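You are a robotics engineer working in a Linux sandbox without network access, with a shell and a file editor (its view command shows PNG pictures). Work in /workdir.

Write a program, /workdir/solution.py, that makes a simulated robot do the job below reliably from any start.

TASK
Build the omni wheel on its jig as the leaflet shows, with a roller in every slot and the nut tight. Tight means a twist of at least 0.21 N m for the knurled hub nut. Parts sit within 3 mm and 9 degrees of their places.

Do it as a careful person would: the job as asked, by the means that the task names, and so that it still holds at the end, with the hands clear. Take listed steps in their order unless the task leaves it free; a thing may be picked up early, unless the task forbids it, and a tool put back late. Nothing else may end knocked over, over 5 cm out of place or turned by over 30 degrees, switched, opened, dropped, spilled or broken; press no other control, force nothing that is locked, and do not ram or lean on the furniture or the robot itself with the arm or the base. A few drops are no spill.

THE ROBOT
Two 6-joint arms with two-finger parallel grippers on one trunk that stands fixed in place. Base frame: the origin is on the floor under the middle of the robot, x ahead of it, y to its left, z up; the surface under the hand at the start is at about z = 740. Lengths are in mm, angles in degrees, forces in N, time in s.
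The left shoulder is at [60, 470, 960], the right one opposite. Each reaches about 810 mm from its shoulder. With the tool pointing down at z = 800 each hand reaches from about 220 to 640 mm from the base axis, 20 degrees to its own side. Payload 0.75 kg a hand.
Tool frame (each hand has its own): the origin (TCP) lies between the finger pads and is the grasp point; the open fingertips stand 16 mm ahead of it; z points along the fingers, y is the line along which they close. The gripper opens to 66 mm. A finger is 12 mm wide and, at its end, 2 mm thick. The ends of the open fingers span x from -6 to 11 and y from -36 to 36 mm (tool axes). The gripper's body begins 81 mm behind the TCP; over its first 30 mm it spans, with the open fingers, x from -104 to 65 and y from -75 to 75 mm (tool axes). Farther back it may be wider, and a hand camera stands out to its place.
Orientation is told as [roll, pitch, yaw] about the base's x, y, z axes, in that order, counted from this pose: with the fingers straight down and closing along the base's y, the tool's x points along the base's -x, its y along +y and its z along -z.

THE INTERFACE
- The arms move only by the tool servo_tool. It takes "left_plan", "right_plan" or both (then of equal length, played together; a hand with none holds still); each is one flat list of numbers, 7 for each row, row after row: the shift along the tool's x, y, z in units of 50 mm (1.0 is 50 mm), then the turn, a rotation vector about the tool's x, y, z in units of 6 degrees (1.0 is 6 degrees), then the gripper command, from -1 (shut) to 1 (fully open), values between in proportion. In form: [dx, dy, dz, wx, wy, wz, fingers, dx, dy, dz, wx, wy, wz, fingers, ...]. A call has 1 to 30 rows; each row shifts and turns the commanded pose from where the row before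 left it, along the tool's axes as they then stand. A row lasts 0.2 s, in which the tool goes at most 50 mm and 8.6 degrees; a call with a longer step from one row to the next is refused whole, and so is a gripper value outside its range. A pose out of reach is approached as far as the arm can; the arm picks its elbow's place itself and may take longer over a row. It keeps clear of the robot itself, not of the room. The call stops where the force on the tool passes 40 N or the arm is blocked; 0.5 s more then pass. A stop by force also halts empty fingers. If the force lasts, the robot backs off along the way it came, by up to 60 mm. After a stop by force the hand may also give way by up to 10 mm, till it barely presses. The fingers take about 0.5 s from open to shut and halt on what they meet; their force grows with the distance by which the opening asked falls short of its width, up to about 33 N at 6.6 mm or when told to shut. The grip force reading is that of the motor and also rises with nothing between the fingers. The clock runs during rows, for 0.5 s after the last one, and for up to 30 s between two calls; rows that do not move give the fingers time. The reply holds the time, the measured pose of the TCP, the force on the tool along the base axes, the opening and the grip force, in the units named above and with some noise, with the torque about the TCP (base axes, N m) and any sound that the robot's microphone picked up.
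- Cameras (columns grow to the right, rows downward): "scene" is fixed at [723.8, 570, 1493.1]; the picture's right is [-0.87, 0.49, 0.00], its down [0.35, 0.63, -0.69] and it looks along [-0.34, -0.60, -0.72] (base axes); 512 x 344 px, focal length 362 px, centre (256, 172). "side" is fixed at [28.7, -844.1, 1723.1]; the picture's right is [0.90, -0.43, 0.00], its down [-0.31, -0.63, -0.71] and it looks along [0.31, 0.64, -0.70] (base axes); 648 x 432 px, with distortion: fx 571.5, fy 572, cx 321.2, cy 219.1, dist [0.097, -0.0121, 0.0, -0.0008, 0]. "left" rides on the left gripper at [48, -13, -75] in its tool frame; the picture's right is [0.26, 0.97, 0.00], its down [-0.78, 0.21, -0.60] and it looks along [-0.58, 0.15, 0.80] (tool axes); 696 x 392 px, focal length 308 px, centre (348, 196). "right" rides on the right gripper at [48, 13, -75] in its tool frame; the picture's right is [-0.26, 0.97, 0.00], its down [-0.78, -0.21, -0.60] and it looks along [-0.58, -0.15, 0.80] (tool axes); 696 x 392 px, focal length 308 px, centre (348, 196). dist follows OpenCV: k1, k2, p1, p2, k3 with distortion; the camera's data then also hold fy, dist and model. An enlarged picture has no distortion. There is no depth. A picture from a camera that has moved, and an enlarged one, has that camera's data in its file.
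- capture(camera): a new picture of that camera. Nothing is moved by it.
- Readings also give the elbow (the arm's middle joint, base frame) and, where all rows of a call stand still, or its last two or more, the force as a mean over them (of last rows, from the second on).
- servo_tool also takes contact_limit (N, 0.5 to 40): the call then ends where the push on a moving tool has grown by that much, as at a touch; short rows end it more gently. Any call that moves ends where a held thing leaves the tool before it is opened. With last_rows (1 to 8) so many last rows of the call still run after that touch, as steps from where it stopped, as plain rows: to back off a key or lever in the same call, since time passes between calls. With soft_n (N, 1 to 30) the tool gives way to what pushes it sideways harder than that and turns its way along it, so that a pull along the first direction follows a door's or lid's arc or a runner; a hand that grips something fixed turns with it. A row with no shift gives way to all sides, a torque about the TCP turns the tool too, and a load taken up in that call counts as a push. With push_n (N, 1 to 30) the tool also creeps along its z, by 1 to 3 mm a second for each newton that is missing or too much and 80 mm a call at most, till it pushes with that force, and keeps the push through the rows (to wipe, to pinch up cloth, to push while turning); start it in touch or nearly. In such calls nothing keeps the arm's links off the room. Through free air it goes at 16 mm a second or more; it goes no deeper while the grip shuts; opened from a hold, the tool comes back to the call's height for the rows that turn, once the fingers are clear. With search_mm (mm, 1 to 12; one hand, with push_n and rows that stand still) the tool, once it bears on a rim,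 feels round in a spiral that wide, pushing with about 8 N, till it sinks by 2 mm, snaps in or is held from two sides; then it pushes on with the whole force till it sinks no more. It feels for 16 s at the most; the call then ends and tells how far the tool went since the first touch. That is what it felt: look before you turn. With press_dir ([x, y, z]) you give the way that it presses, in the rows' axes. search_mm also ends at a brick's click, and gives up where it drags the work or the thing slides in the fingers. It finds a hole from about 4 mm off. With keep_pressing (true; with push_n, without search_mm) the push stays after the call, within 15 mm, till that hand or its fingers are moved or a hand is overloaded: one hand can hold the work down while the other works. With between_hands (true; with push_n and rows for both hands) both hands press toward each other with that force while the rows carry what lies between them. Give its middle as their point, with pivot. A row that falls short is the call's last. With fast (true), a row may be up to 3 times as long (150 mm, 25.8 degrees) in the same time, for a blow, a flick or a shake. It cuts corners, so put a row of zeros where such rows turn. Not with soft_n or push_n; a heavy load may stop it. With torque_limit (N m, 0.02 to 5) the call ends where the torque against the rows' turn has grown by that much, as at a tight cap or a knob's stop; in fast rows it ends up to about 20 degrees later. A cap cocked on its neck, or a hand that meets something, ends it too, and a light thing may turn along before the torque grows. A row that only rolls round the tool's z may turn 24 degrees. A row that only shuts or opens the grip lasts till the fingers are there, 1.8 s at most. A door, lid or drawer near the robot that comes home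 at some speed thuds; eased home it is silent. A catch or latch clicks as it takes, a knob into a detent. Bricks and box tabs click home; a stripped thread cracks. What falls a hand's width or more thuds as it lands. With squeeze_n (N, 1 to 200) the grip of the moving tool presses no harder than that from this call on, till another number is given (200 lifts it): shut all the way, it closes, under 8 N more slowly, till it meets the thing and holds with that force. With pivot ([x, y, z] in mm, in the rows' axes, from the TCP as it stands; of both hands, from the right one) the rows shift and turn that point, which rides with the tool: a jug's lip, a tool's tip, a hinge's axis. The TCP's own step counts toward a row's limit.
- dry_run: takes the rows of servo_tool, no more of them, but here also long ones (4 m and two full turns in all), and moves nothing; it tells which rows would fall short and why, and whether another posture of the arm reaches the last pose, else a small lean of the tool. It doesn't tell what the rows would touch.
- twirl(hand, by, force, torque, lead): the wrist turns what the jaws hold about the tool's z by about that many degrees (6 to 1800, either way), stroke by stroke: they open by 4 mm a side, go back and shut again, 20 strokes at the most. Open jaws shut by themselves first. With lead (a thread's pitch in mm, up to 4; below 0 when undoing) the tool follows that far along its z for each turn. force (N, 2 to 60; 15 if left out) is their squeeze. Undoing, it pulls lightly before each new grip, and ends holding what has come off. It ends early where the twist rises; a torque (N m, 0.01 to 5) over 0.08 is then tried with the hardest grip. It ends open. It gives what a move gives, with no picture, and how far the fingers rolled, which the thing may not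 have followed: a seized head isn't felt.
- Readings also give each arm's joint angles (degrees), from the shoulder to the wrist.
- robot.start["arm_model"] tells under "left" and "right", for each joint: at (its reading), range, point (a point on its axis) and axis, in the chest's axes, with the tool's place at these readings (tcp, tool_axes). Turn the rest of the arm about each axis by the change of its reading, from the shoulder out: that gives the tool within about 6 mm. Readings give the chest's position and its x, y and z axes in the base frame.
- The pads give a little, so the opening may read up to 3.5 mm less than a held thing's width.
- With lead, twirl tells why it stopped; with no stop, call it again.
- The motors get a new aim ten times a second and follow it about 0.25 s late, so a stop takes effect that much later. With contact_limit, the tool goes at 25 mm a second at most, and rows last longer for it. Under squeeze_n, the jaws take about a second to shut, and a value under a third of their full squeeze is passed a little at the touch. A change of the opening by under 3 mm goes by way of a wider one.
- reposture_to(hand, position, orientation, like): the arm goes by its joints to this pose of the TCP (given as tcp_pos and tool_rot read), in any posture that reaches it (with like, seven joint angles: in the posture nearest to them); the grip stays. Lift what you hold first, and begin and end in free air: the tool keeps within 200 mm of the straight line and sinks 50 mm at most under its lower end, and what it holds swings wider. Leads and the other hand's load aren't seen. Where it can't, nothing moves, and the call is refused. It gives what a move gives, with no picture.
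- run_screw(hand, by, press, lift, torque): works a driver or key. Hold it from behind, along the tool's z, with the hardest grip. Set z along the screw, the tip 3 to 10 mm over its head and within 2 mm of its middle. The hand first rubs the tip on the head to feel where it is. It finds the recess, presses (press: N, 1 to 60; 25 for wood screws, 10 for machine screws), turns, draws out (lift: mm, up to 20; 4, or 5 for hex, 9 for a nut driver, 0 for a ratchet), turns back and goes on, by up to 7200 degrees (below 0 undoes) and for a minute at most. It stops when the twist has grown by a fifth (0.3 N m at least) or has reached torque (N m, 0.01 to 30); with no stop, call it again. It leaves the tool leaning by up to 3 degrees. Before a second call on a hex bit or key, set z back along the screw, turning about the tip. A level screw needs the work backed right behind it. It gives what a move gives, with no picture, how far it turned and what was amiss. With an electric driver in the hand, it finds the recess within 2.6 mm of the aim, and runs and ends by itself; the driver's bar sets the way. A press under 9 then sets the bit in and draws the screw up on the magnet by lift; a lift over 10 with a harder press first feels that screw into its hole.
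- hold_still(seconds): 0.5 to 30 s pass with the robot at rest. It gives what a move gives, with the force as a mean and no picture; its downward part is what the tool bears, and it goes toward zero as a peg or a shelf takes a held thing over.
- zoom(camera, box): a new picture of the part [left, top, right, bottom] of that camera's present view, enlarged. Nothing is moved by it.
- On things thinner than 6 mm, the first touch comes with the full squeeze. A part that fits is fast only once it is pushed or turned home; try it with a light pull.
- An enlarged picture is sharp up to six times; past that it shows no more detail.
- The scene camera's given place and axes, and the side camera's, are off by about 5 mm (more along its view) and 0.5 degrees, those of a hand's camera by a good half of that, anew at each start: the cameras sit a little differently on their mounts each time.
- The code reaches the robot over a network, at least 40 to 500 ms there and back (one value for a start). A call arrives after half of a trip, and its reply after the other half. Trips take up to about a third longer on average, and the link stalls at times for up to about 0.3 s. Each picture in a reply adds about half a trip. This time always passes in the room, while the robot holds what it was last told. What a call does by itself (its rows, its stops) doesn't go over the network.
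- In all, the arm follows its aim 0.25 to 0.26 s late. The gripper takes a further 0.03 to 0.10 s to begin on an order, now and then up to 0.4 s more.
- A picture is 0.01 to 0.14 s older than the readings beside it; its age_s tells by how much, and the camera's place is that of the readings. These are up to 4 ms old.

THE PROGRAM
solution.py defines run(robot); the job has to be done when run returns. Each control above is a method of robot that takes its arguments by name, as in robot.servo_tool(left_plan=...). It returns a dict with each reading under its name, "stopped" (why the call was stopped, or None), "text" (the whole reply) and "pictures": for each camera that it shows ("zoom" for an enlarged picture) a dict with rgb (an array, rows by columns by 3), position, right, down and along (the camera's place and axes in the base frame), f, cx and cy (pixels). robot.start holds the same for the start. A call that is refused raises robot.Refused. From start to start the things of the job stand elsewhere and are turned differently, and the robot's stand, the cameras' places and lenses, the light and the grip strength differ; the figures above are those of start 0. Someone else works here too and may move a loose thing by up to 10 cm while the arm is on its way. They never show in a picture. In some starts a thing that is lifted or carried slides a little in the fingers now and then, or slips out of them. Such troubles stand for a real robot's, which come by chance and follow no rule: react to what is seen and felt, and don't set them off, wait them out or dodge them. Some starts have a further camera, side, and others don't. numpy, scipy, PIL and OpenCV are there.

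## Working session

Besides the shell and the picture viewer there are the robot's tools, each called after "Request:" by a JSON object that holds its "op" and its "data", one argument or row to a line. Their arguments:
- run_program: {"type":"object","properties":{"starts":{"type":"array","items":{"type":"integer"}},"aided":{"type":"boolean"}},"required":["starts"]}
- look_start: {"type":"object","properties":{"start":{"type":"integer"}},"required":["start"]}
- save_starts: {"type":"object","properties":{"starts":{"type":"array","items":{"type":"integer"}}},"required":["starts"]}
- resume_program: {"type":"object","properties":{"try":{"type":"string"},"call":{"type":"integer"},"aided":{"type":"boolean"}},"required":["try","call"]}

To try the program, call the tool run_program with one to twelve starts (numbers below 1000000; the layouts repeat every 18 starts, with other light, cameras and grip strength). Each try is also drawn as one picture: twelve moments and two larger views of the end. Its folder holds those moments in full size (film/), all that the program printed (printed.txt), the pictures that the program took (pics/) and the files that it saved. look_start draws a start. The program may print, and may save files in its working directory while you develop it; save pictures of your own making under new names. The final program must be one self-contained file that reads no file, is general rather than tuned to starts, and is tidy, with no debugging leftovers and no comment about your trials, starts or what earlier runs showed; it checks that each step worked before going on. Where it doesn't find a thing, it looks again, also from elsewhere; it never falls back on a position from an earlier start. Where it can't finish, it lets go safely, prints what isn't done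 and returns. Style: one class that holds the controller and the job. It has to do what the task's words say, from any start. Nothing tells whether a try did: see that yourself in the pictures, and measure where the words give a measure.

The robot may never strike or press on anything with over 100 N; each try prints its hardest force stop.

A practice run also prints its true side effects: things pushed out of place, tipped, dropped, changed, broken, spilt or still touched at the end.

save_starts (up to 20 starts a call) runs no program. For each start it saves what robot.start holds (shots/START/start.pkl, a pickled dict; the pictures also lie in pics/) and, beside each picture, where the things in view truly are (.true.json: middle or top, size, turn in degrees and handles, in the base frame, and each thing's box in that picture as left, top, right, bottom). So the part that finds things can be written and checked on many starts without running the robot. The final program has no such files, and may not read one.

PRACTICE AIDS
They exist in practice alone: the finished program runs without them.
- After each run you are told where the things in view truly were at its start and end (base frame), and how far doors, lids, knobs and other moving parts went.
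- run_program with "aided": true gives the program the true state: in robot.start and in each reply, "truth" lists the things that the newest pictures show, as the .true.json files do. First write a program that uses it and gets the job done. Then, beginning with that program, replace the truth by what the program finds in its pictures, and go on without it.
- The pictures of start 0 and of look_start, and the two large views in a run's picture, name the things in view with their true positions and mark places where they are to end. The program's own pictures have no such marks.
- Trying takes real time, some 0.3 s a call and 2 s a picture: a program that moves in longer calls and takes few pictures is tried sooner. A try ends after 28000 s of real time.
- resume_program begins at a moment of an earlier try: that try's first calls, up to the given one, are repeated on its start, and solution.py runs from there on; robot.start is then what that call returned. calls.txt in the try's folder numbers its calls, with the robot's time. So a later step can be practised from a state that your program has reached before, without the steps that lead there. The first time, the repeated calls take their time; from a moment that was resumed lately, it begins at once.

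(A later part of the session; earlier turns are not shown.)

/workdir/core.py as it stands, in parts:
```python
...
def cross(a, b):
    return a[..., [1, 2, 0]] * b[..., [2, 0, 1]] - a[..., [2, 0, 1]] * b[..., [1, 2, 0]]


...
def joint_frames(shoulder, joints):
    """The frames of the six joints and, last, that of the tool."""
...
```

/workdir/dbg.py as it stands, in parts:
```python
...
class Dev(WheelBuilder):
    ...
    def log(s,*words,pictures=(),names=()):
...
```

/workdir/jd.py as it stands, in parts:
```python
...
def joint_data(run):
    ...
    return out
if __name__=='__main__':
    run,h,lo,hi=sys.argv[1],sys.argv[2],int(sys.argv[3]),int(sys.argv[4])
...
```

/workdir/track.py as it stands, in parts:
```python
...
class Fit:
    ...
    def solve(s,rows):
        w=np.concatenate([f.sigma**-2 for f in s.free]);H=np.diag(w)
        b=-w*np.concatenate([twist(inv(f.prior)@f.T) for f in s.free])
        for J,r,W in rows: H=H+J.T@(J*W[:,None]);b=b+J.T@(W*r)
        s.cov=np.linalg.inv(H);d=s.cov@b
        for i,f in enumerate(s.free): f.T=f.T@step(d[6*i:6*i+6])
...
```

```bash
cd /workdir && python3 jd.py 017_start2 right 2 99 | cut -c1-170; grep -E "turn|back|shut|range|nut " runs/016_start1/log.txt | tail -22 | cut -c1-200
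```

```text
2  1  1.3 dA   0.00  -0.74   1.29   0.23  -0.52  -0.30  dq   0.00   0.10   0.50   0.70  -1.00  -1.00  A-q  -0.30  -1.24  -0.31   0.43  -0.02  -0.30 65.9
3  1  1.2 dA  -0.00   0.00   0.00   0.00   0.00  -0.00  dq   0.00   0.00   0.00   0.10   0.00  -0.10  A-q  -0.30  -1.24  -0.31   0.33  -0.02  -0.20 65.9
4  1  1.2 dA   0.00   0.00  -0.00  -0.00   0.00   0.00  dq   0.00   0.00   0.00   0.10   0.10   0.00  A-q  -0.30  -1.24  -0.31   0.23  -0.12  -0.20 65.9
5  1  1.2 dA  -0.00  -0.04   0.06   0.01  -0.03  -0.01  dq   0.00   0.00   0.10   0.00   0.00   0.00  A-q  -0.30  -1.27  -0.35   0.24  -0.14  -0.21 65.9
6  1  1.2 dA  -0.00  -0.04   0.06   0.01  -0.03  -0.01  dq   0.00   0.00   0.00   0.00   0.00  -0.10  A-q  -0.30  -1.31  -0.28   0.25  -0.17  -0.13 65.9
7  1  1.2 dA   0.00  -0.04   0.06   0.01  -0.03  -0.01  dq   0.00   0.00   0.00   0.10   0.00   0.00  A-q  -0.30  -1.35  -0.22   0.16  -0.19  -0.14 65.9
8  1  1.3 dA   0.00  -0.04   0.06   0.01  -0.03  -0.01  dq  -0.10   0.00   0.00   0.00   0.00   0.00  A-q  -0.20  -1.38  -0.16   0.17  -0.22  -0.16 65.9
9  1  1.2 dA  -0.00  -0.04   0.06   0.01  -0.03  -0.01  dq   0.00   0.00   0.00   0.00   0.00   0.00  A-q  -0.20  -1.42  -0.09   0.19  -0.25  -0.17 65.9
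10  1  1.2 dA   0.00  -0.04   0.06   0.01  -0.03  -0.01  dq   0.00   0.00   0.00   0.00   0.00   0.00  A-q  -0.20  -1.45  -0.03   0.20  -0.27  -0.19 65.9
11  1  1.3 dA   0.00  -0.04   0.06   0.01  -0.03  -0.01  dq   0.00   0.00   0.10   0.00   0.00   0.00  A-q  -0.20  -1.49  -0.07   0.21  -0.30  -0.20 65.9
12  1  1.1 dA  -0.00  -0.04   0.06   0.01  -0.03  -0.01  dq   0.00   0.00   0.00   0.00   0.00  -0.10  A-q  -0.20  -1.53  -0.01   0.22  -0.32  -0.11 65.9
13  1  1.2 dA  -0.00  -0.04   0.06   0.01  -0.03  -0.01  dq   0.00   0.00   0.00   0.00   0.00   0.00  A-q  -0.20  -1.56   0.06   0.23  -0.35  -0.13 65.9
14  1  1.2 dA  -0.00  -0.04   0.06   0.01  -0.03  -0.01  dq   0.00  -0.10   0.10   0.00   0.00   0.00  A-q  -0.20  -1.50   0.02   0.24  -0.37  -0.14 65.9
15  1  1.2 dA  -0.00   0.73  -1.27  -0.23   0.51   0.30  dq   0.00   0.00  -0.40   0.00   0.30   0.00  A-q  -0.20  -0.77  -0.85   0.01  -0.16   0.15 65.9
16  1  1.2 dA   0.00   0.00   0.00   0.00   0.00   0.00  dq   0.00   0.10  -0.30   0.00   0.20   0.00  A-q  -0.20  -0.87  -0.55   0.01  -0.36   0.15 65.9
17  1  1.2 dA  -0.00  -0.00   0.00   0.00  -0.00  -0.00  dq   0.00   0.00   0.00   0.00   0.00   0.00  A-q  -0.20  -0.87  -0.55   0.01  -0.36   0.15 65.9
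18  1  1.2 dA  -0.00   0.04  -0.06  -0.01   0.03   0.01  dq   0.00   0.00   0.00   0.00   0.00   0.00  A-q  -0.20  -0.83  -0.62   0.00  -0.34   0.17 65.9
19  1  1.2 dA   0.00   0.04  -0.06  -0.01   0.03   0.01  dq   0.00   0.00  -0.10   0.00   0.00   0.00  A-q  -0.20  -0.80  -0.58  -0.01  -0.31   0.18 65.9
20  1  1.2 dA  -0.00   0.04  -0.06  -0.01   0.03   0.01  dq  -0.10   0.00   0.00   0.00   0.00   0.00  A-q  -0.10  -0.76  -0.65  -0.02  -0.28   0.20 65.9
21  1  1.2 dA   0.00   0.04  -0.06  -0.01   0.03   0.01  dq   0.00   0.00   0.00   0.00   0.00   0.00  A-q  -0.10  -0.72  -0.71  -0.03  -0.26   0.21 65.9
22  1  1.2 dA  -0.00   0.04  -0.06  -0.01   0.03   0.01  dq   0.00   0.10   0.00   0.00   0.00   0.00  A-q  -0.10  -0.79  -0.77  -0.04  -0.23   0.23 65.9
23  1  1.3 dA  -0.00   0.04  -0.06  -0.01   0.03   0.01  dq   0.00   0.00  -0.10   0.00   0.00   0.00  A-q  -0.10  -0.75  -0.74  -0.05  -0.21   0.24 65.9
24  1  1.2 dA   0.00   0.04  -0.06  -0.01   0.03   0.01  dq   0.00   0.00   0.00   0.00   0.00   0.00  A-q  -0.10  -0.71  -0.80  -0.07  -0.18   0.26 65.9
25  1  1.3 dA  -0.00   0.04  -0.07  -0.01   0.03   0.01  dq   0.00   0.00   0.00  -0.10   0.00   0.00  A-q  -0.10  -0.67  -0.87   0.02  -0.15   0.27 65.9
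26  1  1.2 dA  -0.00   0.04  -0.07  -0.01   0.03   0.01  dq   0.00   0.00   0.00   0.00   0.00   0.00  A-q  -0.10  -0.64  -0.93   0.01  -0.13   0.29 65.9
27  1  1.1 dA  -0.00   0.04  -0.07  -0.01   0.03   0.01  dq   0.00   0.00  -0.10   0.00   0.10   0.10  A-q  -0.10  -0.60  -0.90   0.00  -0.20   0.20 65.9
28  1  1.3 dA   0.00   0.65   2.71   1.50  -3.14  -1.91  dq   0.00   0.50   1.90   1.10  -2.70  -1.50  A-q  -0.10  -0.45  -0.09   0.40  -0.64  -0.21 65.9
29  1  1.2 dA  -0.00   0.00  -0.00  -0.00   0.00   0.00  dq   0.00   0.00   0.10   0.10  -0.10   0.00  A-q  -0.10  -0.45  -0.19   0.30  -0.54  -0.21 65.9
30  1  1.2 dA   0.00   0.00   0.00   0.00   0.00   0.00  dq   0.00   0.10   0.10   0.00   0.00   0.00  A-q  -0.10  -0.55  -0.29   0.30  -0.54  -0.21 65.9
31  2  1.4 dA   0.00   0.00  -0.00  -0.00   0.00   0.00  dq   0.00   0.20   0.00  -0.20  -0.20   0.50  A-q  -0.10  -0.75  -0.29   0.50  -0.34  -0.71 65.9
32  2  1.7 dA  -0.00   0.00  -0.00   0.00   0.00   0.00  dq   0.00   0.10   0.20   0.00   0.10  -0.40  A-q  -0.10  -0.85  -0.49   0.50  -0.44  -0.31 65.9
33  1  1.2 dA  -0.00  -0.65  -2.71  -1.50   3.14   1.91  dq   0.00   0.00  -2.30  -1.00   2.90   1.40  A-q  -0.10  -1.50  -0.90   0.00  -0.20   0.20 65.9
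34  1  1.2 dA  -0.00  -0.00   0.00   0.00   0.00  -0.00  dq   0.00   0.00  -0.10  -0.10   0.10   0.00  A-q  -0.10  -1.50  -0.80   0.10  -0.30   0.20 65.9
35  1  1.2 dA  -0.00  -0.00   0.00   0.00  -0.00  -0.00  dq   0.00   0.00   0.00   0.00   0.00   0.00  A-q  -0.10  -1.50  -0.80   0.10  -0.30   0.20 65.9
36  2  1.4 dA  -0.00  -0.00   0.00   0.00  -0.00  -0.00  dq   0.00   0.00  -0.10  -0.10   0.20   0.60  A-q  -0.10  -1.50  -0.70   0.20  -0.50  -0.40 65.9
37  2  1.5 dA   0.00   0.00  -0.00  -0.00   0.00   0.00  dq   0.00  -0.10   0.00   0.10  -0.30  -0.10  A-q  -0.10  -1.40  -0.70   0.10  -0.20  -0.30 65.9
38  1  1.2 dA  -0.00   0.65   2.71   1.50  -3.14  -1.91  dq   0.00   0.10   1.80   0.90  -2.70  -1.50  A-q  -0.10  -0.85   0.21   0.70  -0.64  -0.71 65.9
39  1  1.2 dA   0.00  -0.00   0.00   0.00  -0.00  -0.00  dq   0.00   0.00   0.20   0.10  -0.10  -0.10  A-q  -0.10  -0.85   0.01   0.60  -0.54  -0.61 65.9
40  1  1.2 dA   0.00   0.00   0.00   0.00   0.00   0.00  dq   0.00   0.00   0.10   0.00   0.00   0.00  A-q  -0.10  -0.85  -0.09   0.60  -0.54  -0.61 65.9
41  2  1.4 dA  -0.00  -0.00   0.00   0.00   0.00   0.00  dq   0.00   0.00   0.10   0.10  -0.10   0.00  A-q  -0.10  -0.85  -0.19   0.50  -0.44  -0.61 65.9
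42  2  1.4 dA   0.00   0.00  -0.00  -0.00   0.00   0.00  dq   0.00   0.00   0.00   0.20  -0.10  -0.30  A-q  -0.10  -0.85  -0.19   0.30  -0.34  -0.31 65.9
43  1  1.3 dA  -0.00  -0.65  -2.71  -1.50   3.14   1.91  dq   0.00   0.00  -2.10  -1.20   2.90   1.30  A-q  -0.10  -1.50  -0.80   0.00  -0.10   0.30 65.9
44  1  1.2 dA  -0.00   0.00   0.00   0.00   0.00  -0.00  dq   0.00   0.00  -0.10   0.00   0.20   0.00  A-q  -0.10  -1.50  -0.70   0.00  -0.30   0.30 65.9
45  1  1.2 dA  -0.00  -0.00   0.00   0.00  -0.00  -0.00  dq  -0.10   0.00   0.00   0.00   0.00   0.00  A-q  -0.00  -1.50  -0.70   0.00  -0.30   0.30 65.9
46  2  1.4 dA  -0.00  -0.00   0.00   0.00  -0.00  -0.00  dq   0.00   0.00  -0.10  -0.20   0.30   0.80  A-q  -0.00  -1.50  -0.60   0.20  -0.60  -0.50 65.9
47  2  1.6 dA  -0.00   0.00   0.00   0.00   0.00  -0.00  dq   0.00   0.00   0.00   0.20  -0.30  -0.20  A-q  -0.00  -1.50  -0.60   0.00  -0.30  -0.30 65.9
48  8  2.6 dA   0.00   0.65   2.71   1.50  -3.14  -1.91  dq   0.00   0.00   2.20   1.00  -3.00  -1.70  A-q  -0.00  -0.85  -0.09   0.50  -0.44  -0.51 65.9
49  1  1.2 dA   0.00   0.00  -0.00  -0.00   0.00   0.00  dq   0.00   0.00   0.00   0.10   0.00  -0.10  A-q  -0.00  -0.85  -0.09   0.40  -0.44  -0.41 65.9
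50  2  1.4 dA   0.00   0.00  -0.00  -0.00   0.00   0.00  dq   0.00   0.00   0.00   0.00   0.10   0.10  A-q  -0.00  -0.85  -0.09   0.40  -0.54  -0.51 65.9
51  8  2.6 dA   0.00  -0.65  -2.71  -1.50   3.14   1.91  dq   0.00   0.00  -1.60  -1.10   2.40   1.20  A-q  -0.00  -1.50  -1.20  -0.00   0.20   0.20 65.9
52  1  1.2 dA   0.00   0.00  -0.00  -0.00   0.00   0.00  dq   0.00   0.00   0.00   0.00   0.00   0.00  A-q  -0.00  -1.50  -1.20  -0.00   0.20   0.20 65.9
53  2  1.5 dA   0.00   0.00  -0.00  -0.00   0.00   0.00  dq   0.00   0.00  -0.10   0.00   0.20   0.30  A-q  -0.00  -1.50  -1.10  -0.00   0.00  -0.10 65.9
289 back28 e [3.56 -5.91 -1.73] turn [-0.07 -0.08 -0.85] F [-11.60 -8.40 2.90] M [0.73 -1.08 -0.11] w 38.20 0.90 {}
293 shut28 e [-0.93 -0.08 0.77] turn [-0.04 -0.33 -0.23] F [7.90 6.20 0.00] M [-0.51 0.72 0.04] w 10.70 12.90 {}
294 turn29 e [-5.00 3.31 1.56] turn [0.38 -0.16 1.09] F [-7.50 -10.80 1.90] M [0.96 -0.65 0.25] w 9.40 16.00 {}
296 back29 e [3.42 -4.94 -1.41] turn [-0.12 0.11 -0.64] F [-10.00 -7.70 2.80] M [0.70 -0.88 -0.14] w 37.70 0.00 {}
300 shut29 e [0.85 -0.02 0.50] turn [0.18 -0.31 -0.08] F [-10.80 -8.10 4.00] M [0.74 -1.01 0.02] w 10.90 12.90 {}
301 turn30 e [-3.37 4.24 0.19] turn [0.38 0.04 0.67] F [1.30 1.60 2.30] M [-0.25 0.18 0.01] w 10.20 15.20 {}
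303 back30 e [3.82 -4.63 -0.95] turn [-0.09 -0.16 -1.21] F [-4.50 -1.20 3.00] M [-0.00 -0.33 -0.06] w 38.50 0.10 {}
305 nut 65.75 [0.08 0.03 0.24 1.31 -0.16 -0.00]
309 shut30 e [-1.54 -1.51 1.03] turn [-0.13 0.31 -0.29] F [-5.60 -4.10 -0.50] M [0.48 -0.48 -0.10] w 10.30 13.20 {}
310 turn31 e [-3.22 3.78 1.58] turn [0.47 -0.07 0.85] F [-8.60 -10.10 2.90] M [0.83 -0.77 0.22] w 9.50 15.20 {}
312 back31 e [3.93 -4.52 -1.06] turn [0.07 -0.07 -1.58] F [-11.30 -7.90 2.80] M [0.61 -0.97 -0.20] w 38.80 0.50 {}
315 shut31 e [1.93 1.24 0.04] turn [0.50 -0.36 -1.00] F [5.00 4.30 5.60] M [-0.38 0.42 -0.03] w 10.90 14.50 {}
316 turn32 e [-3.98 3.75 0.51] turn [0.47 0.12 0.65] F [-7.20 -10.80 1.50] M [0.99 -0.64 0.26] w 10.00 17.40 {}
318 back32 e [2.73 -4.32 -0.91] turn [0.03 -0.21 -1.00] F [-10.20 -8.10 2.90] M [0.68 -0.92 -0.20] w 37.80 0.10 {}
322 shut32 e [0.75 -0.54 0.68] turn [-0.06 -0.51 -0.35] F [-3.80 -3.60 3.30] M [0.32 -0.34 0.08] w 10.50 13.50 {}
323 turn33 e [-2.89 4.06 0.98] turn [0.16 -0.19 0.91] F [-7.80 -10.00 2.70] M [0.87 -0.65 0.24] w 9.60 14.70 {}
325 back33 e [2.34 -4.32 -0.49] turn [-0.20 0.11 -0.63] F [-11.60 -7.90 1.60] M [0.69 -0.99 -0.21] w 37.80 0.10 {}
329 EXC Traceback (most recent call last):
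    return self.screw(plan)
    s.set_fingers(hand,0,squeeze);s.info(f'shut{k}',hand,grip(hi,z,g))
    raise self.Setback(f'the {hand} arm was stopped: {self.reply["stopped"]}')
core.Setback: the right arm was stopped: stopped in row 4 (right hand): the held thing left the tool; the commanded pose is now the measured one
```

```bash
cd /workdir && python3 jd.py 016_start1 right 83 125 | cut -c1-170; grep -E "turn|back|shut|range|nut " runs/016_start1/log.txt | head -24 | cut -c1-200
```

```text
83  2  1.1 dA   0.00  -0.07   0.88   0.51  -1.09  -0.59  dq   0.00   0.00   0.00   0.20   0.00  -0.30  A-q  -0.26  -0.82  -0.21   0.37  -0.50  -0.44 28.8
84  6  2.0 dA  -1.61   5.23 -10.86   3.66  10.09  -9.33  dq  -1.70   5.30 -10.50   3.90   9.90  -9.30  A-q  -0.17  -0.89  -0.56   0.13  -0.32  -0.47 28.6
85 18  4.4 dA  14.33  -1.52   3.11 -62.13  -3.17  99.00  dq  13.70  -2.00   4.20 -62.00  -3.90 109.10  A-q   0.46  -0.42  -1.65   0.00   0.42   0.12 28.6
86  2  1.3 dA   0.00   0.00   0.00   0.00   0.00   0.00  dq   0.10   0.10  -0.30   0.10   0.20   0.00  A-q   0.36  -0.52  -1.35  -0.10   0.22   0.12 38.9
87 14  3.6 dA -14.04   2.54  -6.43  58.95   6.70 -99.00  dq -13.30   2.80  -6.90  58.70   6.90 -106.60  A-q  -0.38  -0.78  -0.88   0.15   0.02  -0.08 38.9
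90  2  3.1 dA   0.82  -3.01   2.64  -0.67  -2.00   1.54  dq   0.10  -1.10   1.80  -0.70  -1.90   1.10  A-q   0.35  -2.69  -0.04   0.18  -0.08   0.36 38.9
91  2  1.2 dA  -0.65   1.91  -0.17   0.22   0.41  -0.06  dq   0.00  -0.10   0.70   0.10   0.30   0.00  A-q  -0.30  -0.68  -0.91   0.31   0.04   0.30 38.9
92  2  1.2 dA  -0.02  -2.00  -0.28   0.14  -0.43  -0.10  dq   0.00   0.00  -1.10   0.10   0.10   0.30  A-q  -0.32  -2.68  -0.09   0.35  -0.49  -0.11 38.9
93  4  2.2 dA   0.00   0.00   0.00   0.00   0.00   0.00  dq   0.00   0.00  -0.10  -0.40   0.10   0.20  A-q  -0.32  -2.68   0.01   0.75  -0.59  -0.31 28.3
94 18  4.5 dA  13.95   2.08  -0.46 -56.01   0.29  99.00  dq  13.00   0.10   0.30 -55.00  -0.30 102.50  A-q   0.63  -0.69  -0.75  -0.26   0.00   0.68 28.3
95  2  1.4 dA   0.00   0.00  -0.00   0.00   0.00  -0.00  dq   0.20   0.80  -0.30  -0.20  -0.10   0.40  A-q   0.43  -1.49  -0.45  -0.06   0.10   0.28 38.8
96 14  3.5 dA -13.89   0.48  -0.51  55.90   0.67 -99.00  dq -13.10  -0.40   0.10  55.20   0.80 -103.10  A-q  -0.36  -0.62  -1.06   0.64  -0.03  -0.58 38.8
99  2  3.2 dA   0.07  -2.51   1.63  -0.47  -1.07   1.30  dq   0.00   0.00   0.00  -0.40  -0.70   0.80  A-q  -0.29  -3.12   0.57   0.57  -0.40  -0.08 38.8
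100  2  1.1 dA  -0.19  -0.66   1.55   1.19  -0.91  -1.71  dq  -0.20  -0.60   1.20   1.10  -0.60  -1.00  A-q  -0.28  -3.18   0.92   0.66  -0.71  -0.79 38.8
101  4  2.2 dA  -0.00   0.00  -0.00  -0.00   0.00   0.00  dq   0.00  -0.20   0.20   0.00  -0.10  -0.20  A-q  -0.28  -2.98   0.72   0.66  -0.61  -0.59 29.3
102 18  4.4 dA  13.97   2.88  -2.83 -56.03   1.69  99.00  dq  13.30   1.10  -2.00 -55.10   1.60 102.80  A-q   0.39  -1.20  -0.11  -0.27  -0.52   0.57 29.3
103  2  1.3 dA   0.00  -0.00   0.00   0.00   0.00   0.00  dq   0.00   0.00   0.00  -0.10  -0.10   0.30  A-q   0.39  -1.20  -0.11  -0.17  -0.42   0.27 38.3
104 14  3.6 dA -13.91  -0.38   0.85  55.87  -0.51 -99.00  dq -13.10  -0.90   1.60  55.30  -0.90 -103.30  A-q  -0.42  -0.69  -0.86   0.39  -0.03  -0.20 38.3
107  2  2.8 dA   0.07  -2.55   2.03  -0.71  -1.28   1.27  dq  -0.10   0.00   0.60  -0.70  -0.50   0.90  A-q  -0.25  -3.24   0.57   0.38  -0.81   0.17 38.3
108  2  1.2 dA   0.00   0.28  -1.34   0.15   0.57   0.17  dq   0.00  -0.10  -1.00   0.10   0.60   0.20  A-q  -0.24  -2.86   0.23   0.43  -0.85   0.14 38.3
109  2  1.1 dA  -0.03  -0.71   2.41   0.56  -1.35  -0.96  dq   0.00  -0.60   2.10   0.50  -1.70  -0.30  A-q  -0.27  -2.97   0.54   0.49  -0.50  -0.52 38.3
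110  4  2.2 dA   0.00   0.00   0.00   0.00   0.00   0.00  dq   0.00  -0.40   0.50   0.10  -0.10  -0.30  A-q  -0.27  -2.57   0.04   0.39  -0.40  -0.22 28.9
111 18  4.4 dA  13.94   3.71  -4.44 -55.79   3.10  99.00  dq  13.20   1.50  -2.90 -55.10   2.30 102.80  A-q   0.47  -0.36  -1.50  -0.30   0.40   0.71 28.9
112  2  1.4 dA  -0.00   0.00  -0.00   0.00   0.00  -0.00  dq   0.20   0.20  -0.30  -0.30   0.40   0.60  A-q   0.27  -0.56  -1.20   0.00  -0.00   0.11 37.9
113 14  3.6 dA -13.97  -1.99   4.03  55.67  -3.05 -99.00  dq -13.60  -1.60   3.40  55.60  -2.90 -103.40  A-q  -0.10  -0.95  -0.58   0.07  -0.15   0.01 37.9
114  2  1.2 dA   0.65  -1.70  -0.22   0.13   0.11  -0.17  dq   0.20  -0.50   0.30   0.00  -0.30   0.00  A-q   0.35  -2.15  -1.09   0.20   0.26  -0.17 37.9
115  2  1.3 dA  -0.64   1.61   1.02  -0.18  -0.34  -0.15  dq   0.00   0.00   1.20  -0.10  -0.60  -0.50  A-q  -0.29  -0.54  -1.27   0.13   0.52   0.19 37.9
116  2  1.2 dA   0.04  -2.06   0.03   0.26  -0.61  -0.26  dq   0.00  -0.20  -0.40   0.00   0.00   0.00  A-q  -0.25  -2.40  -0.84   0.39  -0.10  -0.07 37.9
117  4  3.0 dA  -0.00   0.00  -0.00  -0.00   0.00   0.00  dq   0.00  -0.80   0.20   0.20  -0.30  -0.10  A-q  -0.25  -1.60  -1.04   0.19   0.20   0.03 9.4
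118 18  4.4 dA  13.92   3.08  -2.72 -55.56   2.25  99.00  dq  13.40   1.40  -2.40 -55.80   1.80 103.80  A-q   0.27   0.08  -1.36   0.43   0.65  -0.17 9.4
119  2  1.4 dA   0.00   0.00   0.00   0.00   0.00   0.00  dq   0.00   0.40  -0.50   0.00   0.70   0.00  A-q   0.27  -0.32  -0.86   0.43  -0.05  -0.17 38.2
120 14  3.6 dA -14.07  -1.62   3.22  55.43  -2.56 -99.00  dq -13.90  -1.80   3.90  55.90  -3.10 -103.50  A-q   0.09  -0.14  -1.54  -0.05   0.49   0.15 38.3
121  2  1.3 dA   0.78   0.98  -1.77  -0.16   1.29   0.35  dq   0.00   1.20  -2.30  -0.40   1.30   0.40  A-q   0.87  -0.36  -1.00   0.20   0.49   0.10 38.6
122  2  1.2 dA   0.19  -0.17   1.03  -0.00  -0.32   0.05  dq   0.00   0.10   0.00   0.10  -0.50   0.00  A-q   1.06  -0.63   0.03   0.09   0.67   0.15 38.6
123  2  1.2 dA   0.14  -0.07   0.36   0.15  -0.07  -0.15  dq   0.00  -0.30   0.30   0.10   0.50  -0.10  A-q   1.20  -0.40   0.09   0.14   0.10   0.10 38.6
124  4  3.4 dA   0.00   0.00   0.00   0.00   0.00   0.00  dq   0.90   0.20  -0.60   0.20   0.50   0.20  A-q   0.30  -0.60   0.69  -0.06  -0.40  -0.10 12.0
125 18  4.5 dA  13.44   1.84  -4.06 -55.56   2.97  99.00  dq  13.50   0.90  -1.90 -55.90   1.70 103.40  A-q   0.24   0.34  -1.47   0.28   0.87   0.04 10.8
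4 recognise nut [538.00 -200.00] 0.87 1.00 0.96
25 shut 15.30 15.50
44 shut 29.10 14.90
57 plan right nut 6.31 4.00 0 44.00 [41.01 48.02 81.93 -48.39 41.61 98.98]
59 locate nut 0.51 0.99 0.94
62 shut 28.90 15.80
83 checkpoint nut on
83 range 39.72 -20.28 49.72 [49.16 63.42 34.89 -26.38 54.58 52.94 37.46 59.95 41.77 25.38 48.18 -40.79 35.85 65.63 30.44 29.18 58.35 -50.40]
84 back0 e [-0.09 0.53 2.08] turn [-0.31 0.37 -0.35] F [-11.50 -7.30 1.90] M [0.61 -0.97 -0.22] w 28.60 14.10 {}
85 turn0 e [2.33 -0.92 2.61] turn [0.18 -0.58 -1.01] F [-9.40 -11.70 1.00] M [0.98 -0.77 0.06] w 28.60 14.10 {}
87 back0 e [-2.07 1.73 -0.72] turn [-0.39 0.18 -0.16] F [-3.60 -2.10 1.20] M [0.10 -0.27 -0.06] w 38.90 0.00 {}
89 nut 65.26 [0.02 -0.07 0.48 0.19 0.14 0.00]
93 shut0 e [1.92 0.62 5.22] turn [-0.35 -0.40 -0.48] F [6.60 5.20 -0.40] M [-0.46 0.72 0.15] w 28.30 16.00 {}
94 turn1 e [4.64 -0.90 5.27] turn [0.12 -0.94 -0.95] F [-9.10 -11.00 1.40] M [0.92 -0.91 0.07] w 28.30 15.60 {}
96 back1 e [-2.11 1.32 -1.84] turn [-0.87 0.22 -0.07] F [-12.50 -7.70 1.00] M [0.68 -1.08 -0.10] w 38.80 0.10 {}
98 nut 65.49 [-0.01 -0.08 0.02 0.15 0.10 -0.00]
101 shut1 e [0.56 -0.23 0.14] turn [-0.22 -0.03 -0.02] F [13.00 10.30 0.70] M [-0.96 1.24 0.04] w 29.30 12.90 {}
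102 turn2 e [1.23 -0.61 0.23] turn [-0.25 -0.09 -0.57] F [4.00 3.20 2.10] M [-0.43 0.45 0.07] w 29.30 12.70 {}
104 back2 e [-2.08 1.80 -0.32] turn [-0.26 0.11 0.53] F [-11.90 -7.90 1.60] M [0.66 -1.05 -0.12] w 38.30 0.10 {}
106 nut 65.27 [-0.03 -0.10 -0.03 0.16 0.09 0.00]
110 shut2 e [0.18 -0.44 0.66] turn [-0.10 -0.02 0.04] F [13.30 9.30 -2.60] M [-0.91 1.21 0.01] w 28.90 15.40 {}
111 turn3 e [0.04 -0.95 -0.24] turn [-0.11 0.20 0.16] F [-8.30 -11.40 1.40] M [1.04 -0.73 0.16] w 28.90 15.20 {}
113 back3 e [0.51 -1.09 -1.51] turn [-0.02 0.17 -0.33] F [4.10 3.80 0.70] M [-0.40 0.42 0.01] w 37.90 0.10 {}
117 shut3 e [2.16 1.32 10.21] turn [0.71 -1.20 -0.06] F [9.10 7.10 -1.40] M [-0.69 1.01 0.04] w 9.40 13.10 {}
```

```bash
cd /workdir && which gcc cc g++ clang tcc; python3 -c "import numba" ; python3 -V; nproc; free -g | head -2; ls -la runs/*/log.pkl
```

```text
Python 3.13.15
2
               total        used        free      shared  buff/cache   available
Mem:               3           0           3           0           0           3
-rw-r--r-- 1 agent agent  4115492 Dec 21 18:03 runs/006_start0/log.pkl
-rw-r--r-- 1 agent agent 37633603 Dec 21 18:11 runs/007_start1/log.pkl
-rw-r--r-- 1 agent agent 37633387 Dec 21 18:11 runs/007_start10/log.pkl
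-rw-r--r-- 1 agent agent 37633418 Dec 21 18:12 runs/007_start4/log.pkl
-rw-r--r-- 1 agent agent   356765 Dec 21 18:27 runs/008_start1/log.pkl
-rw-r--r-- 1 agent agent   356412 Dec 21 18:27 runs/008_start10/log.pkl
-rw-r--r-- 1 agent agent   356600 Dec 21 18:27 runs/008_start4/log.pkl
-rw-r--r-- 1 agent agent   158082 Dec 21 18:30 runs/009_start1/log.pkl
-rw-r--r-- 1 agent agent 10669038 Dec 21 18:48 runs/010_start18/log.pkl
-rw-r--r-- 1 agent agent 10668539 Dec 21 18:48 runs/010_start20/log.pkl
-rw-r--r-- 1 agent agent 10668872 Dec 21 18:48 runs/010_start23/log.pkl
-rw-r--r-- 1 agent agent 10668262 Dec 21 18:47 runs/010_start27/log.pkl
-rw-r--r-- 1 agent agent  4463942 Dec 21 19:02 runs/012_start18/log.pkl
-rw-r--r-- 1 agent agent  4463959 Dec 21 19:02 runs/012_start19/log.pkl
-rw-r--r-- 1 agent agent  3020600 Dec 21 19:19 runs/013_start0/log.pkl
-rw-r--r-- 1 agent agent  3563582 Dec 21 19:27 runs/014_start0/log.pkl
-rw-r--r-- 1 agent agent  3499029 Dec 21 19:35 runs/015_start0/log.pkl
-rw-r--r-- 1 agent agent  3297055 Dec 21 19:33 runs/015_start2/log.pkl
-rw-r--r-- 1 agent agent  3428321 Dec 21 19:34 runs/015_start9/log.pkl
-rw-r--r-- 1 agent agent  4757895 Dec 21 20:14 runs/016_start0/log.pkl
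-rw-r--r-- 1 agent agent  4460433 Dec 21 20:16 runs/016_start1/log.pkl
-rw-r--r-- 1 agent agent  4030690 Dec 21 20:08 runs/016_start9/log.pkl
-rw-r--r-- 1 agent agent  3332919 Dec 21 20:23 runs/017_start0/log.pkl
-rw-r--r-- 1 agent agent  3239851 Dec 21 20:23 runs/017_start2/log.pklwhich: no gcc in (/usr/local/sbin:/usr/local/bin:/usr/sbin:/usr/bin:/sbin:/bin)
which: no cc in (/usr/local/sbin:/usr/local/bin:/usr/sbin:/usr/bin:/sbin:/bin)
which: no g++ in (/usr/local/sbin:/usr/local/bin:/usr/sbin:/usr/bin:/sbin:/bin)
which: no clang in (/usr/local/sbin:/usr/local/bin:/usr/sbin:/usr/bin:/sbin:/bin)
which: no tcc in (/usr/local/sbin:/usr/local/bin:/usr/sbin:/usr/bin:/sbin:/bin)
Traceback (most recent call last):
  File "<string>", line 1, in <module>
    import numba
ModuleNotFoundError: No module named 'numba'
```

```bash
cd /workdir && cat > ikfit.py <<'E'
from jd import *
def jac(sh,q):
    *fr,T=joint_frames(sh,q);ax=np.array([f[:3,'xyz'.index(a)] for f,a in zip(fr,JOINT_AXES)])
    return np.r_[cross(ax,T[:3,3]-np.array(fr)[:,:3,3]).T/1000,ax.T]
def prep(run,h,lo,hi,sub=2):
    d=joint_data(run)[h];out=[]
    for p,c in zip(d,d[1:]):
        if not lo<=c.n<=hi: continue
        if len(c.rows)==0 or not np.isfinite(c.rows).all():
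            if np.abs(c.aim-p.aim).max()>1e-6: out.append(None)
            continue
        R=np.r_[[p.aim],c.rows];cut=len(R)>7
        ch=np.flatnonzero(np.abs(np.diff(R,axis=0)).max(1)>1e-6)
        if len(ch)==0: continue
        R=R[max(0,ch[-1]-5):ch[-1]+2];cut=ch[-1]>5
        A=np.array([a+(b-a)*(k+1)/sub for a,b in zip(R,R[1:]) for k in range(sub)])
        out.append(Record(n=c.n,a0=R[0],A=A,J=[jac(c.sh,a) for a in A],q0=R[0] if cut else p.q,q=c.q,cut=cut,free=c.w>0))
    return out
NAMES_=['lam','w','tp','tr','gain','s2','s2b','s3','s3b','s5','f1','f2','f3','f4','f5','f6']
X0=np.array([np.log(0.05),np.log(0.5),np.log(1.2),np.log(0.9),0,-1.05,0.1,-0.43,0,-0.17,0.26,0.55,0.3,0.1,0.1,0.22])
S0=np.array([1,1,0.6,0.5,0.0,.05,.05,.05,.05,.03,.03,.05,.04,.03,.03,.03])
def sim(X,data,N=40,comb=False,exact=False):
    P=len(X);lam,w,tp,tr=np.exp(X[:,:4].T);gain=np.exp(X[:,4]);res=[]
    W=np.ones((P,6));W[:,3:]=w[:,None]
    d=np.zeros((P,6))
    for c in data:
        if c is None: d[:]=0;continue
        if c.cut: d[:]=0
        q=np.tile(c.q0,(P,1));prev=c.a0
        for a,J in zip(c.A,c.J):
            d-=a-prev;prev=a
            if exact: d[:]=0
            else:
                WJ=W[:,:,None]*J;H=WJ.transpose(0,2,1)@WJ
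                M=np.linalg.solve(H+lam[:,None,None]**2*np.eye(6),H)*gain[:,None,None]
                idx=np.arange(P)
                for it in range(N):
                    e=d[idx]@J.T;ep=norm(e[:,:3],axis=1)*17.45/tp[idx];er=norm(e[:,3:],axis=1)/tr[idx]
                    idx=idx[(np.hypot(ep,er) if comb else np.maximum(ep,er))>1]
                    if not len(idx): break
                    d[idx]-=(M[idx]@d[idx][...,None])[...,0]
            l2=np.sin(np.radians(a[1]+a[2]));load=np.sin(np.radians(a[1]+11))+0.7*l2
            sag=np.zeros((P,6));sag[:,1]=X[:,5]*load+X[:,6];sag[:,2]=X[:,7]+X[:,8]*(l2-0.9)*5;sag[:,4]=X[:,9]
            fr=X[:,10:16].copy();fr[:,1]*=load
            q=np.clip(q,a+d-sag-fr,a+d-sag+fr)
        res.append(c.q-q)
    return np.array(res)
def loss(r): return np.log1p((r/[.12,.12,.12,.15,.12,.15])**2/3).mean((0,2))
def cem(data,gens=14,P=160,**k):
    rng=np.random.default_rng(0);m,C=X0.copy(),np.diag(S0**2+1e-12)
    for g in range(gens):
        X=rng.multivariate_normal(m,C,P);X[0]=m;L=loss(sim(X,data,**k));o=np.argsort(L)[:P//6]
        C=0.45*C+0.55*(X[o]-m).T@(X[o]-m)/len(o);m=X[o].mean(0)
    print(k,round(L[o[0]],3),np.exp(m[:5]).round(3),m[5:].round(2),flush=True);return m
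if __name__=='__main__':
    data=prep('017_start0','right',3,99)+[None]+prep('017_start2','right',3,99)+[None]+prep('016_start1','right',50,116)+[None]+prep('016_start0','left',170,300)+[None]+prep('016_start0','right',20,170)
    print(sum(c is not None for c in data));pickle.dump(data,open('v/ikdata.pkl','wb'))
    t=time.time()
    cem(data,exact=True,gens=8);m=cem(data);print(time.time()-t);cem(data,comb=True)
    r=sim(m[None],data)[:,0];print(r.std(0),np.median(np.abs(r),0));r=sim(m[None],data,exact=True)[:,0];print(r.std(0),np.median(np.abs(r),0))
E
OMP_NUM_THREADS=1 timeout 560 python3 ikfit.py
```

```text
321
{'exact': True} 0.478 [0.08 0.94 0.6  0.82 1.  ] [-1.07  0.15 -0.54 -0.12 -0.11  0.33  0.62  0.45  0.25  0.18  0.3 ]
{} 0.47 [0.   2.79 0.95 0.16 1.  ] [-1.09  0.2  -0.57 -0.15 -0.1   0.33  0.61  0.42  0.25  0.19  0.32]
31.424282789230347
{'comb': True} 0.468 [0.   0.21 0.94 0.47 1.  ] [-1.05  0.13 -0.56 -0.14 -0.11  0.33  0.62  0.44  0.23  0.18  0.32]
[0.09 0.21 0.34 0.24 0.27 0.25] [0.01 0.09 0.12 0.1  0.18 0.13]
[0.09 0.21 0.35 0.24 0.28 0.25] [0.01 0.09 0.13 0.1  0.18 0.13]
```

```bash
cd /workdir && cat > ikfit2.py <<'E'
from jd import *
from ikfit import jac,loss
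def prep(run,h,lo,hi,sub=2):
    d=joint_data(run)[h];out=[]
    for p,c in zip(d,d[1:]):
        if not lo<=c.n<=hi: continue
        if len(c.rows)==0 or not np.isfinite(c.rows).all():
            if np.abs(c.aim-p.aim).max()>1e-6: out.append(None)
            continue
        R=np.r_[[p.aim],c.rows]
        ch=np.flatnonzero(np.abs(np.diff(R,axis=0)).max(1)>1e-6)
        if len(ch)==0: ch=[0]
        R=R[max(0,ch[-1]-5):ch[-1]+3];cut=ch[-1]>5
        A=np.array([a+(b-a)*(k+1)/sub for a,b in zip(R,R[1:]) for k in range(sub)]+[R[-1]]*6)
        out.append(Record(n=c.n,run=run,a0=R[0],A=A,J=[jac(c.sh,a) for a in A],q0=R[0] if cut else p.q,q=c.q,cut=cut))
    return out
X0=np.array([np.log(0.05),np.log(0.5),np.log(1.2),np.log(0.9),0,-1.05,0.13,-0.55,-0.1,-0.11,0.3,0.6,0.38,0.2,0.15,0.28,0.5,0,0,0,0,0,0])
S0=np.array([1,1,0.6,0.5,0.0,.05,.05,.05,.05,.03,.03,.05,.05,.04,.04,.04,0.1,.2,.2,.1,.1,.1,.1])
def sim(X,data,N=20,mode='prev',couple=False):
    P=len(X);lam,w,tp,tr=np.exp(X[:,:4].T);res=[];beta=X[:,16:17].clip(0.2,1)
    W=np.ones((P,6));W[:,3:]=w[:,None]
    d=np.zeros((P,6))
    def bad(d,J,idx):
        e=d[idx]@J.T;return idx[np.maximum(norm(e[:,:3],axis=1)*17.45/tp[idx],norm(e[:,3:],axis=1)/tr[idx])>1]
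    for c in data:
        if c is None: d[:]=0;continue
        if c.cut: d[:]=0
        q=np.tile(c.q0,(P,1));prev=c.a0;M=None
        for a,J in zip(c.A,c.J):
            same=(a==prev).all();d-=a-prev;prev=a
            if mode=='exact': d[:]=0
            elif not same or mode=='always':
                if M is None or not same:
                    WJ=W[:,:,None]*J;H=WJ.transpose(0,2,1)@WJ
                    M=np.linalg.solve(H+lam[:,None,None]**2*np.eye(6),H)
                idx=np.arange(P)
                if mode=='retrig': idx=bad(d,J,idx)
                if mode!='prev': d[idx]=q[idx]-a
                for it in range(N):
                    idx=bad(d,J,idx)
                    if not len(idx): break
                    d[idx]-=(M[idx]@d[idx][...,None])[...,0]
            l2=np.sin(np.radians(a[1]+a[2]));load=np.sin(np.radians(a[1]+11))+0.7*l2
            sag=np.zeros((P,6));sag[:,1]=X[:,5]*load+X[:,6];sag[:,2]=X[:,7]+X[:,8]*(l2-0.9)*5;sag[:,4]=X[:,9]
            fr=X[:,10:16].copy();fr[:,1]*=load
            t=a+d-sag
            if couple:
                e=t-q;t=t+np.c_[0*beta,X[:,17]*e[:,2],X[:,18]*e[:,1],X[:,21]*e[:,0],X[:,19]*e[:,1]+X[:,20]*e[:,2],X[:,22]*e[:,0]]
            q=q+beta*(np.clip(q,t-fr,t+fr)-q)
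        res.append(c.q-q)
    return np.array(res)
def cem(data,gens=14,P=130,**k):
    rng=np.random.default_rng(0);m,C=X0.copy(),np.diag(S0**2+1e-12)
    for g in range(gens):
        X=rng.multivariate_normal(m,C,P);X[0]=m;L=np.nan_to_num(loss(sim(X,data,**k)),nan=9);o=np.argsort(L)[:P//6]
        C=0.6*C+0.4*(X[o]-m).T@(X[o]-m)/len(o);m=X[o].mean(0)
    print(k,round(L[o[0]],3),np.exp(m[:4]).round(3),m[5:].round(2),flush=True);return m
def get(): return prep('017_start0','right',3,99)+[None]+prep('017_start2','right',3,99)+[None]+prep('016_start1','right',50,116)+[None]+prep('016_start0','left',170,300)+[None]+prep('016_start0','right',20,170)
if __name__=='__main__':
    data=get()
    for k in (dict(mode='exact'),dict(mode='exact',couple=True),dict(mode='prev',couple=True),dict(mode='retrig'),dict(mode='always'),dict(mode='moved')): cem(data,gens=18,**k)
E
OMP_NUM_THREADS=1 timeout 570 python3 ikfit2.py
```

```text
{'mode': 'exact'} 0.448 [0.07 0.65 0.36 3.07] [-1.18  0.31 -0.54 -0.13 -0.11  0.33  0.62  0.47  0.26  0.19  0.31  0.51 -0.23  0.47  0.32  0.03 -0.   -0.08]
{'mode': 'exact', 'couple': True} 0.442 [0.05 0.24 1.6  1.32] [-1.12  0.24 -0.52 -0.12 -0.12  0.34  0.61  0.44  0.26  0.22  0.31  0.61  0.08  0.09 -0.08  0.05  0.09 -0.16]
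{'mode': 'prev', 'couple': True} 0.436 [0.   0.79 0.91 0.39] [-1.1   0.21 -0.53 -0.13 -0.09  0.32  0.61  0.44  0.23  0.21  0.29  0.53  0.05  0.1  -0.04  0.07  0.08 -0.06]
{'mode': 'retrig'} 0.439 [0.04 1.4  0.3  0.54] [-1.1   0.21 -0.54 -0.11 -0.1   0.33  0.6   0.41  0.24  0.19  0.29  0.57 -0.03 -0.13  0.   -0.01 -0.05 -0.03]
{'mode': 'always'} 0.439 [0.05 1.08 0.38 1.75] [-1.1   0.21 -0.53 -0.11 -0.1   0.35  0.6   0.4   0.24  0.18  0.29  0.68 -0.26  0.01  0.05 -0.06 -0.08  0.02]
{'mode': 'moved'} 0.438 [0.04 2.31 0.39 0.77] [-1.08  0.18 -0.52 -0.1  -0.1   0.33  0.6   0.4   0.25  0.19  0.3   0.67 -0.42 -0.03  0.01 -0.03  0.07 -0.08]
```

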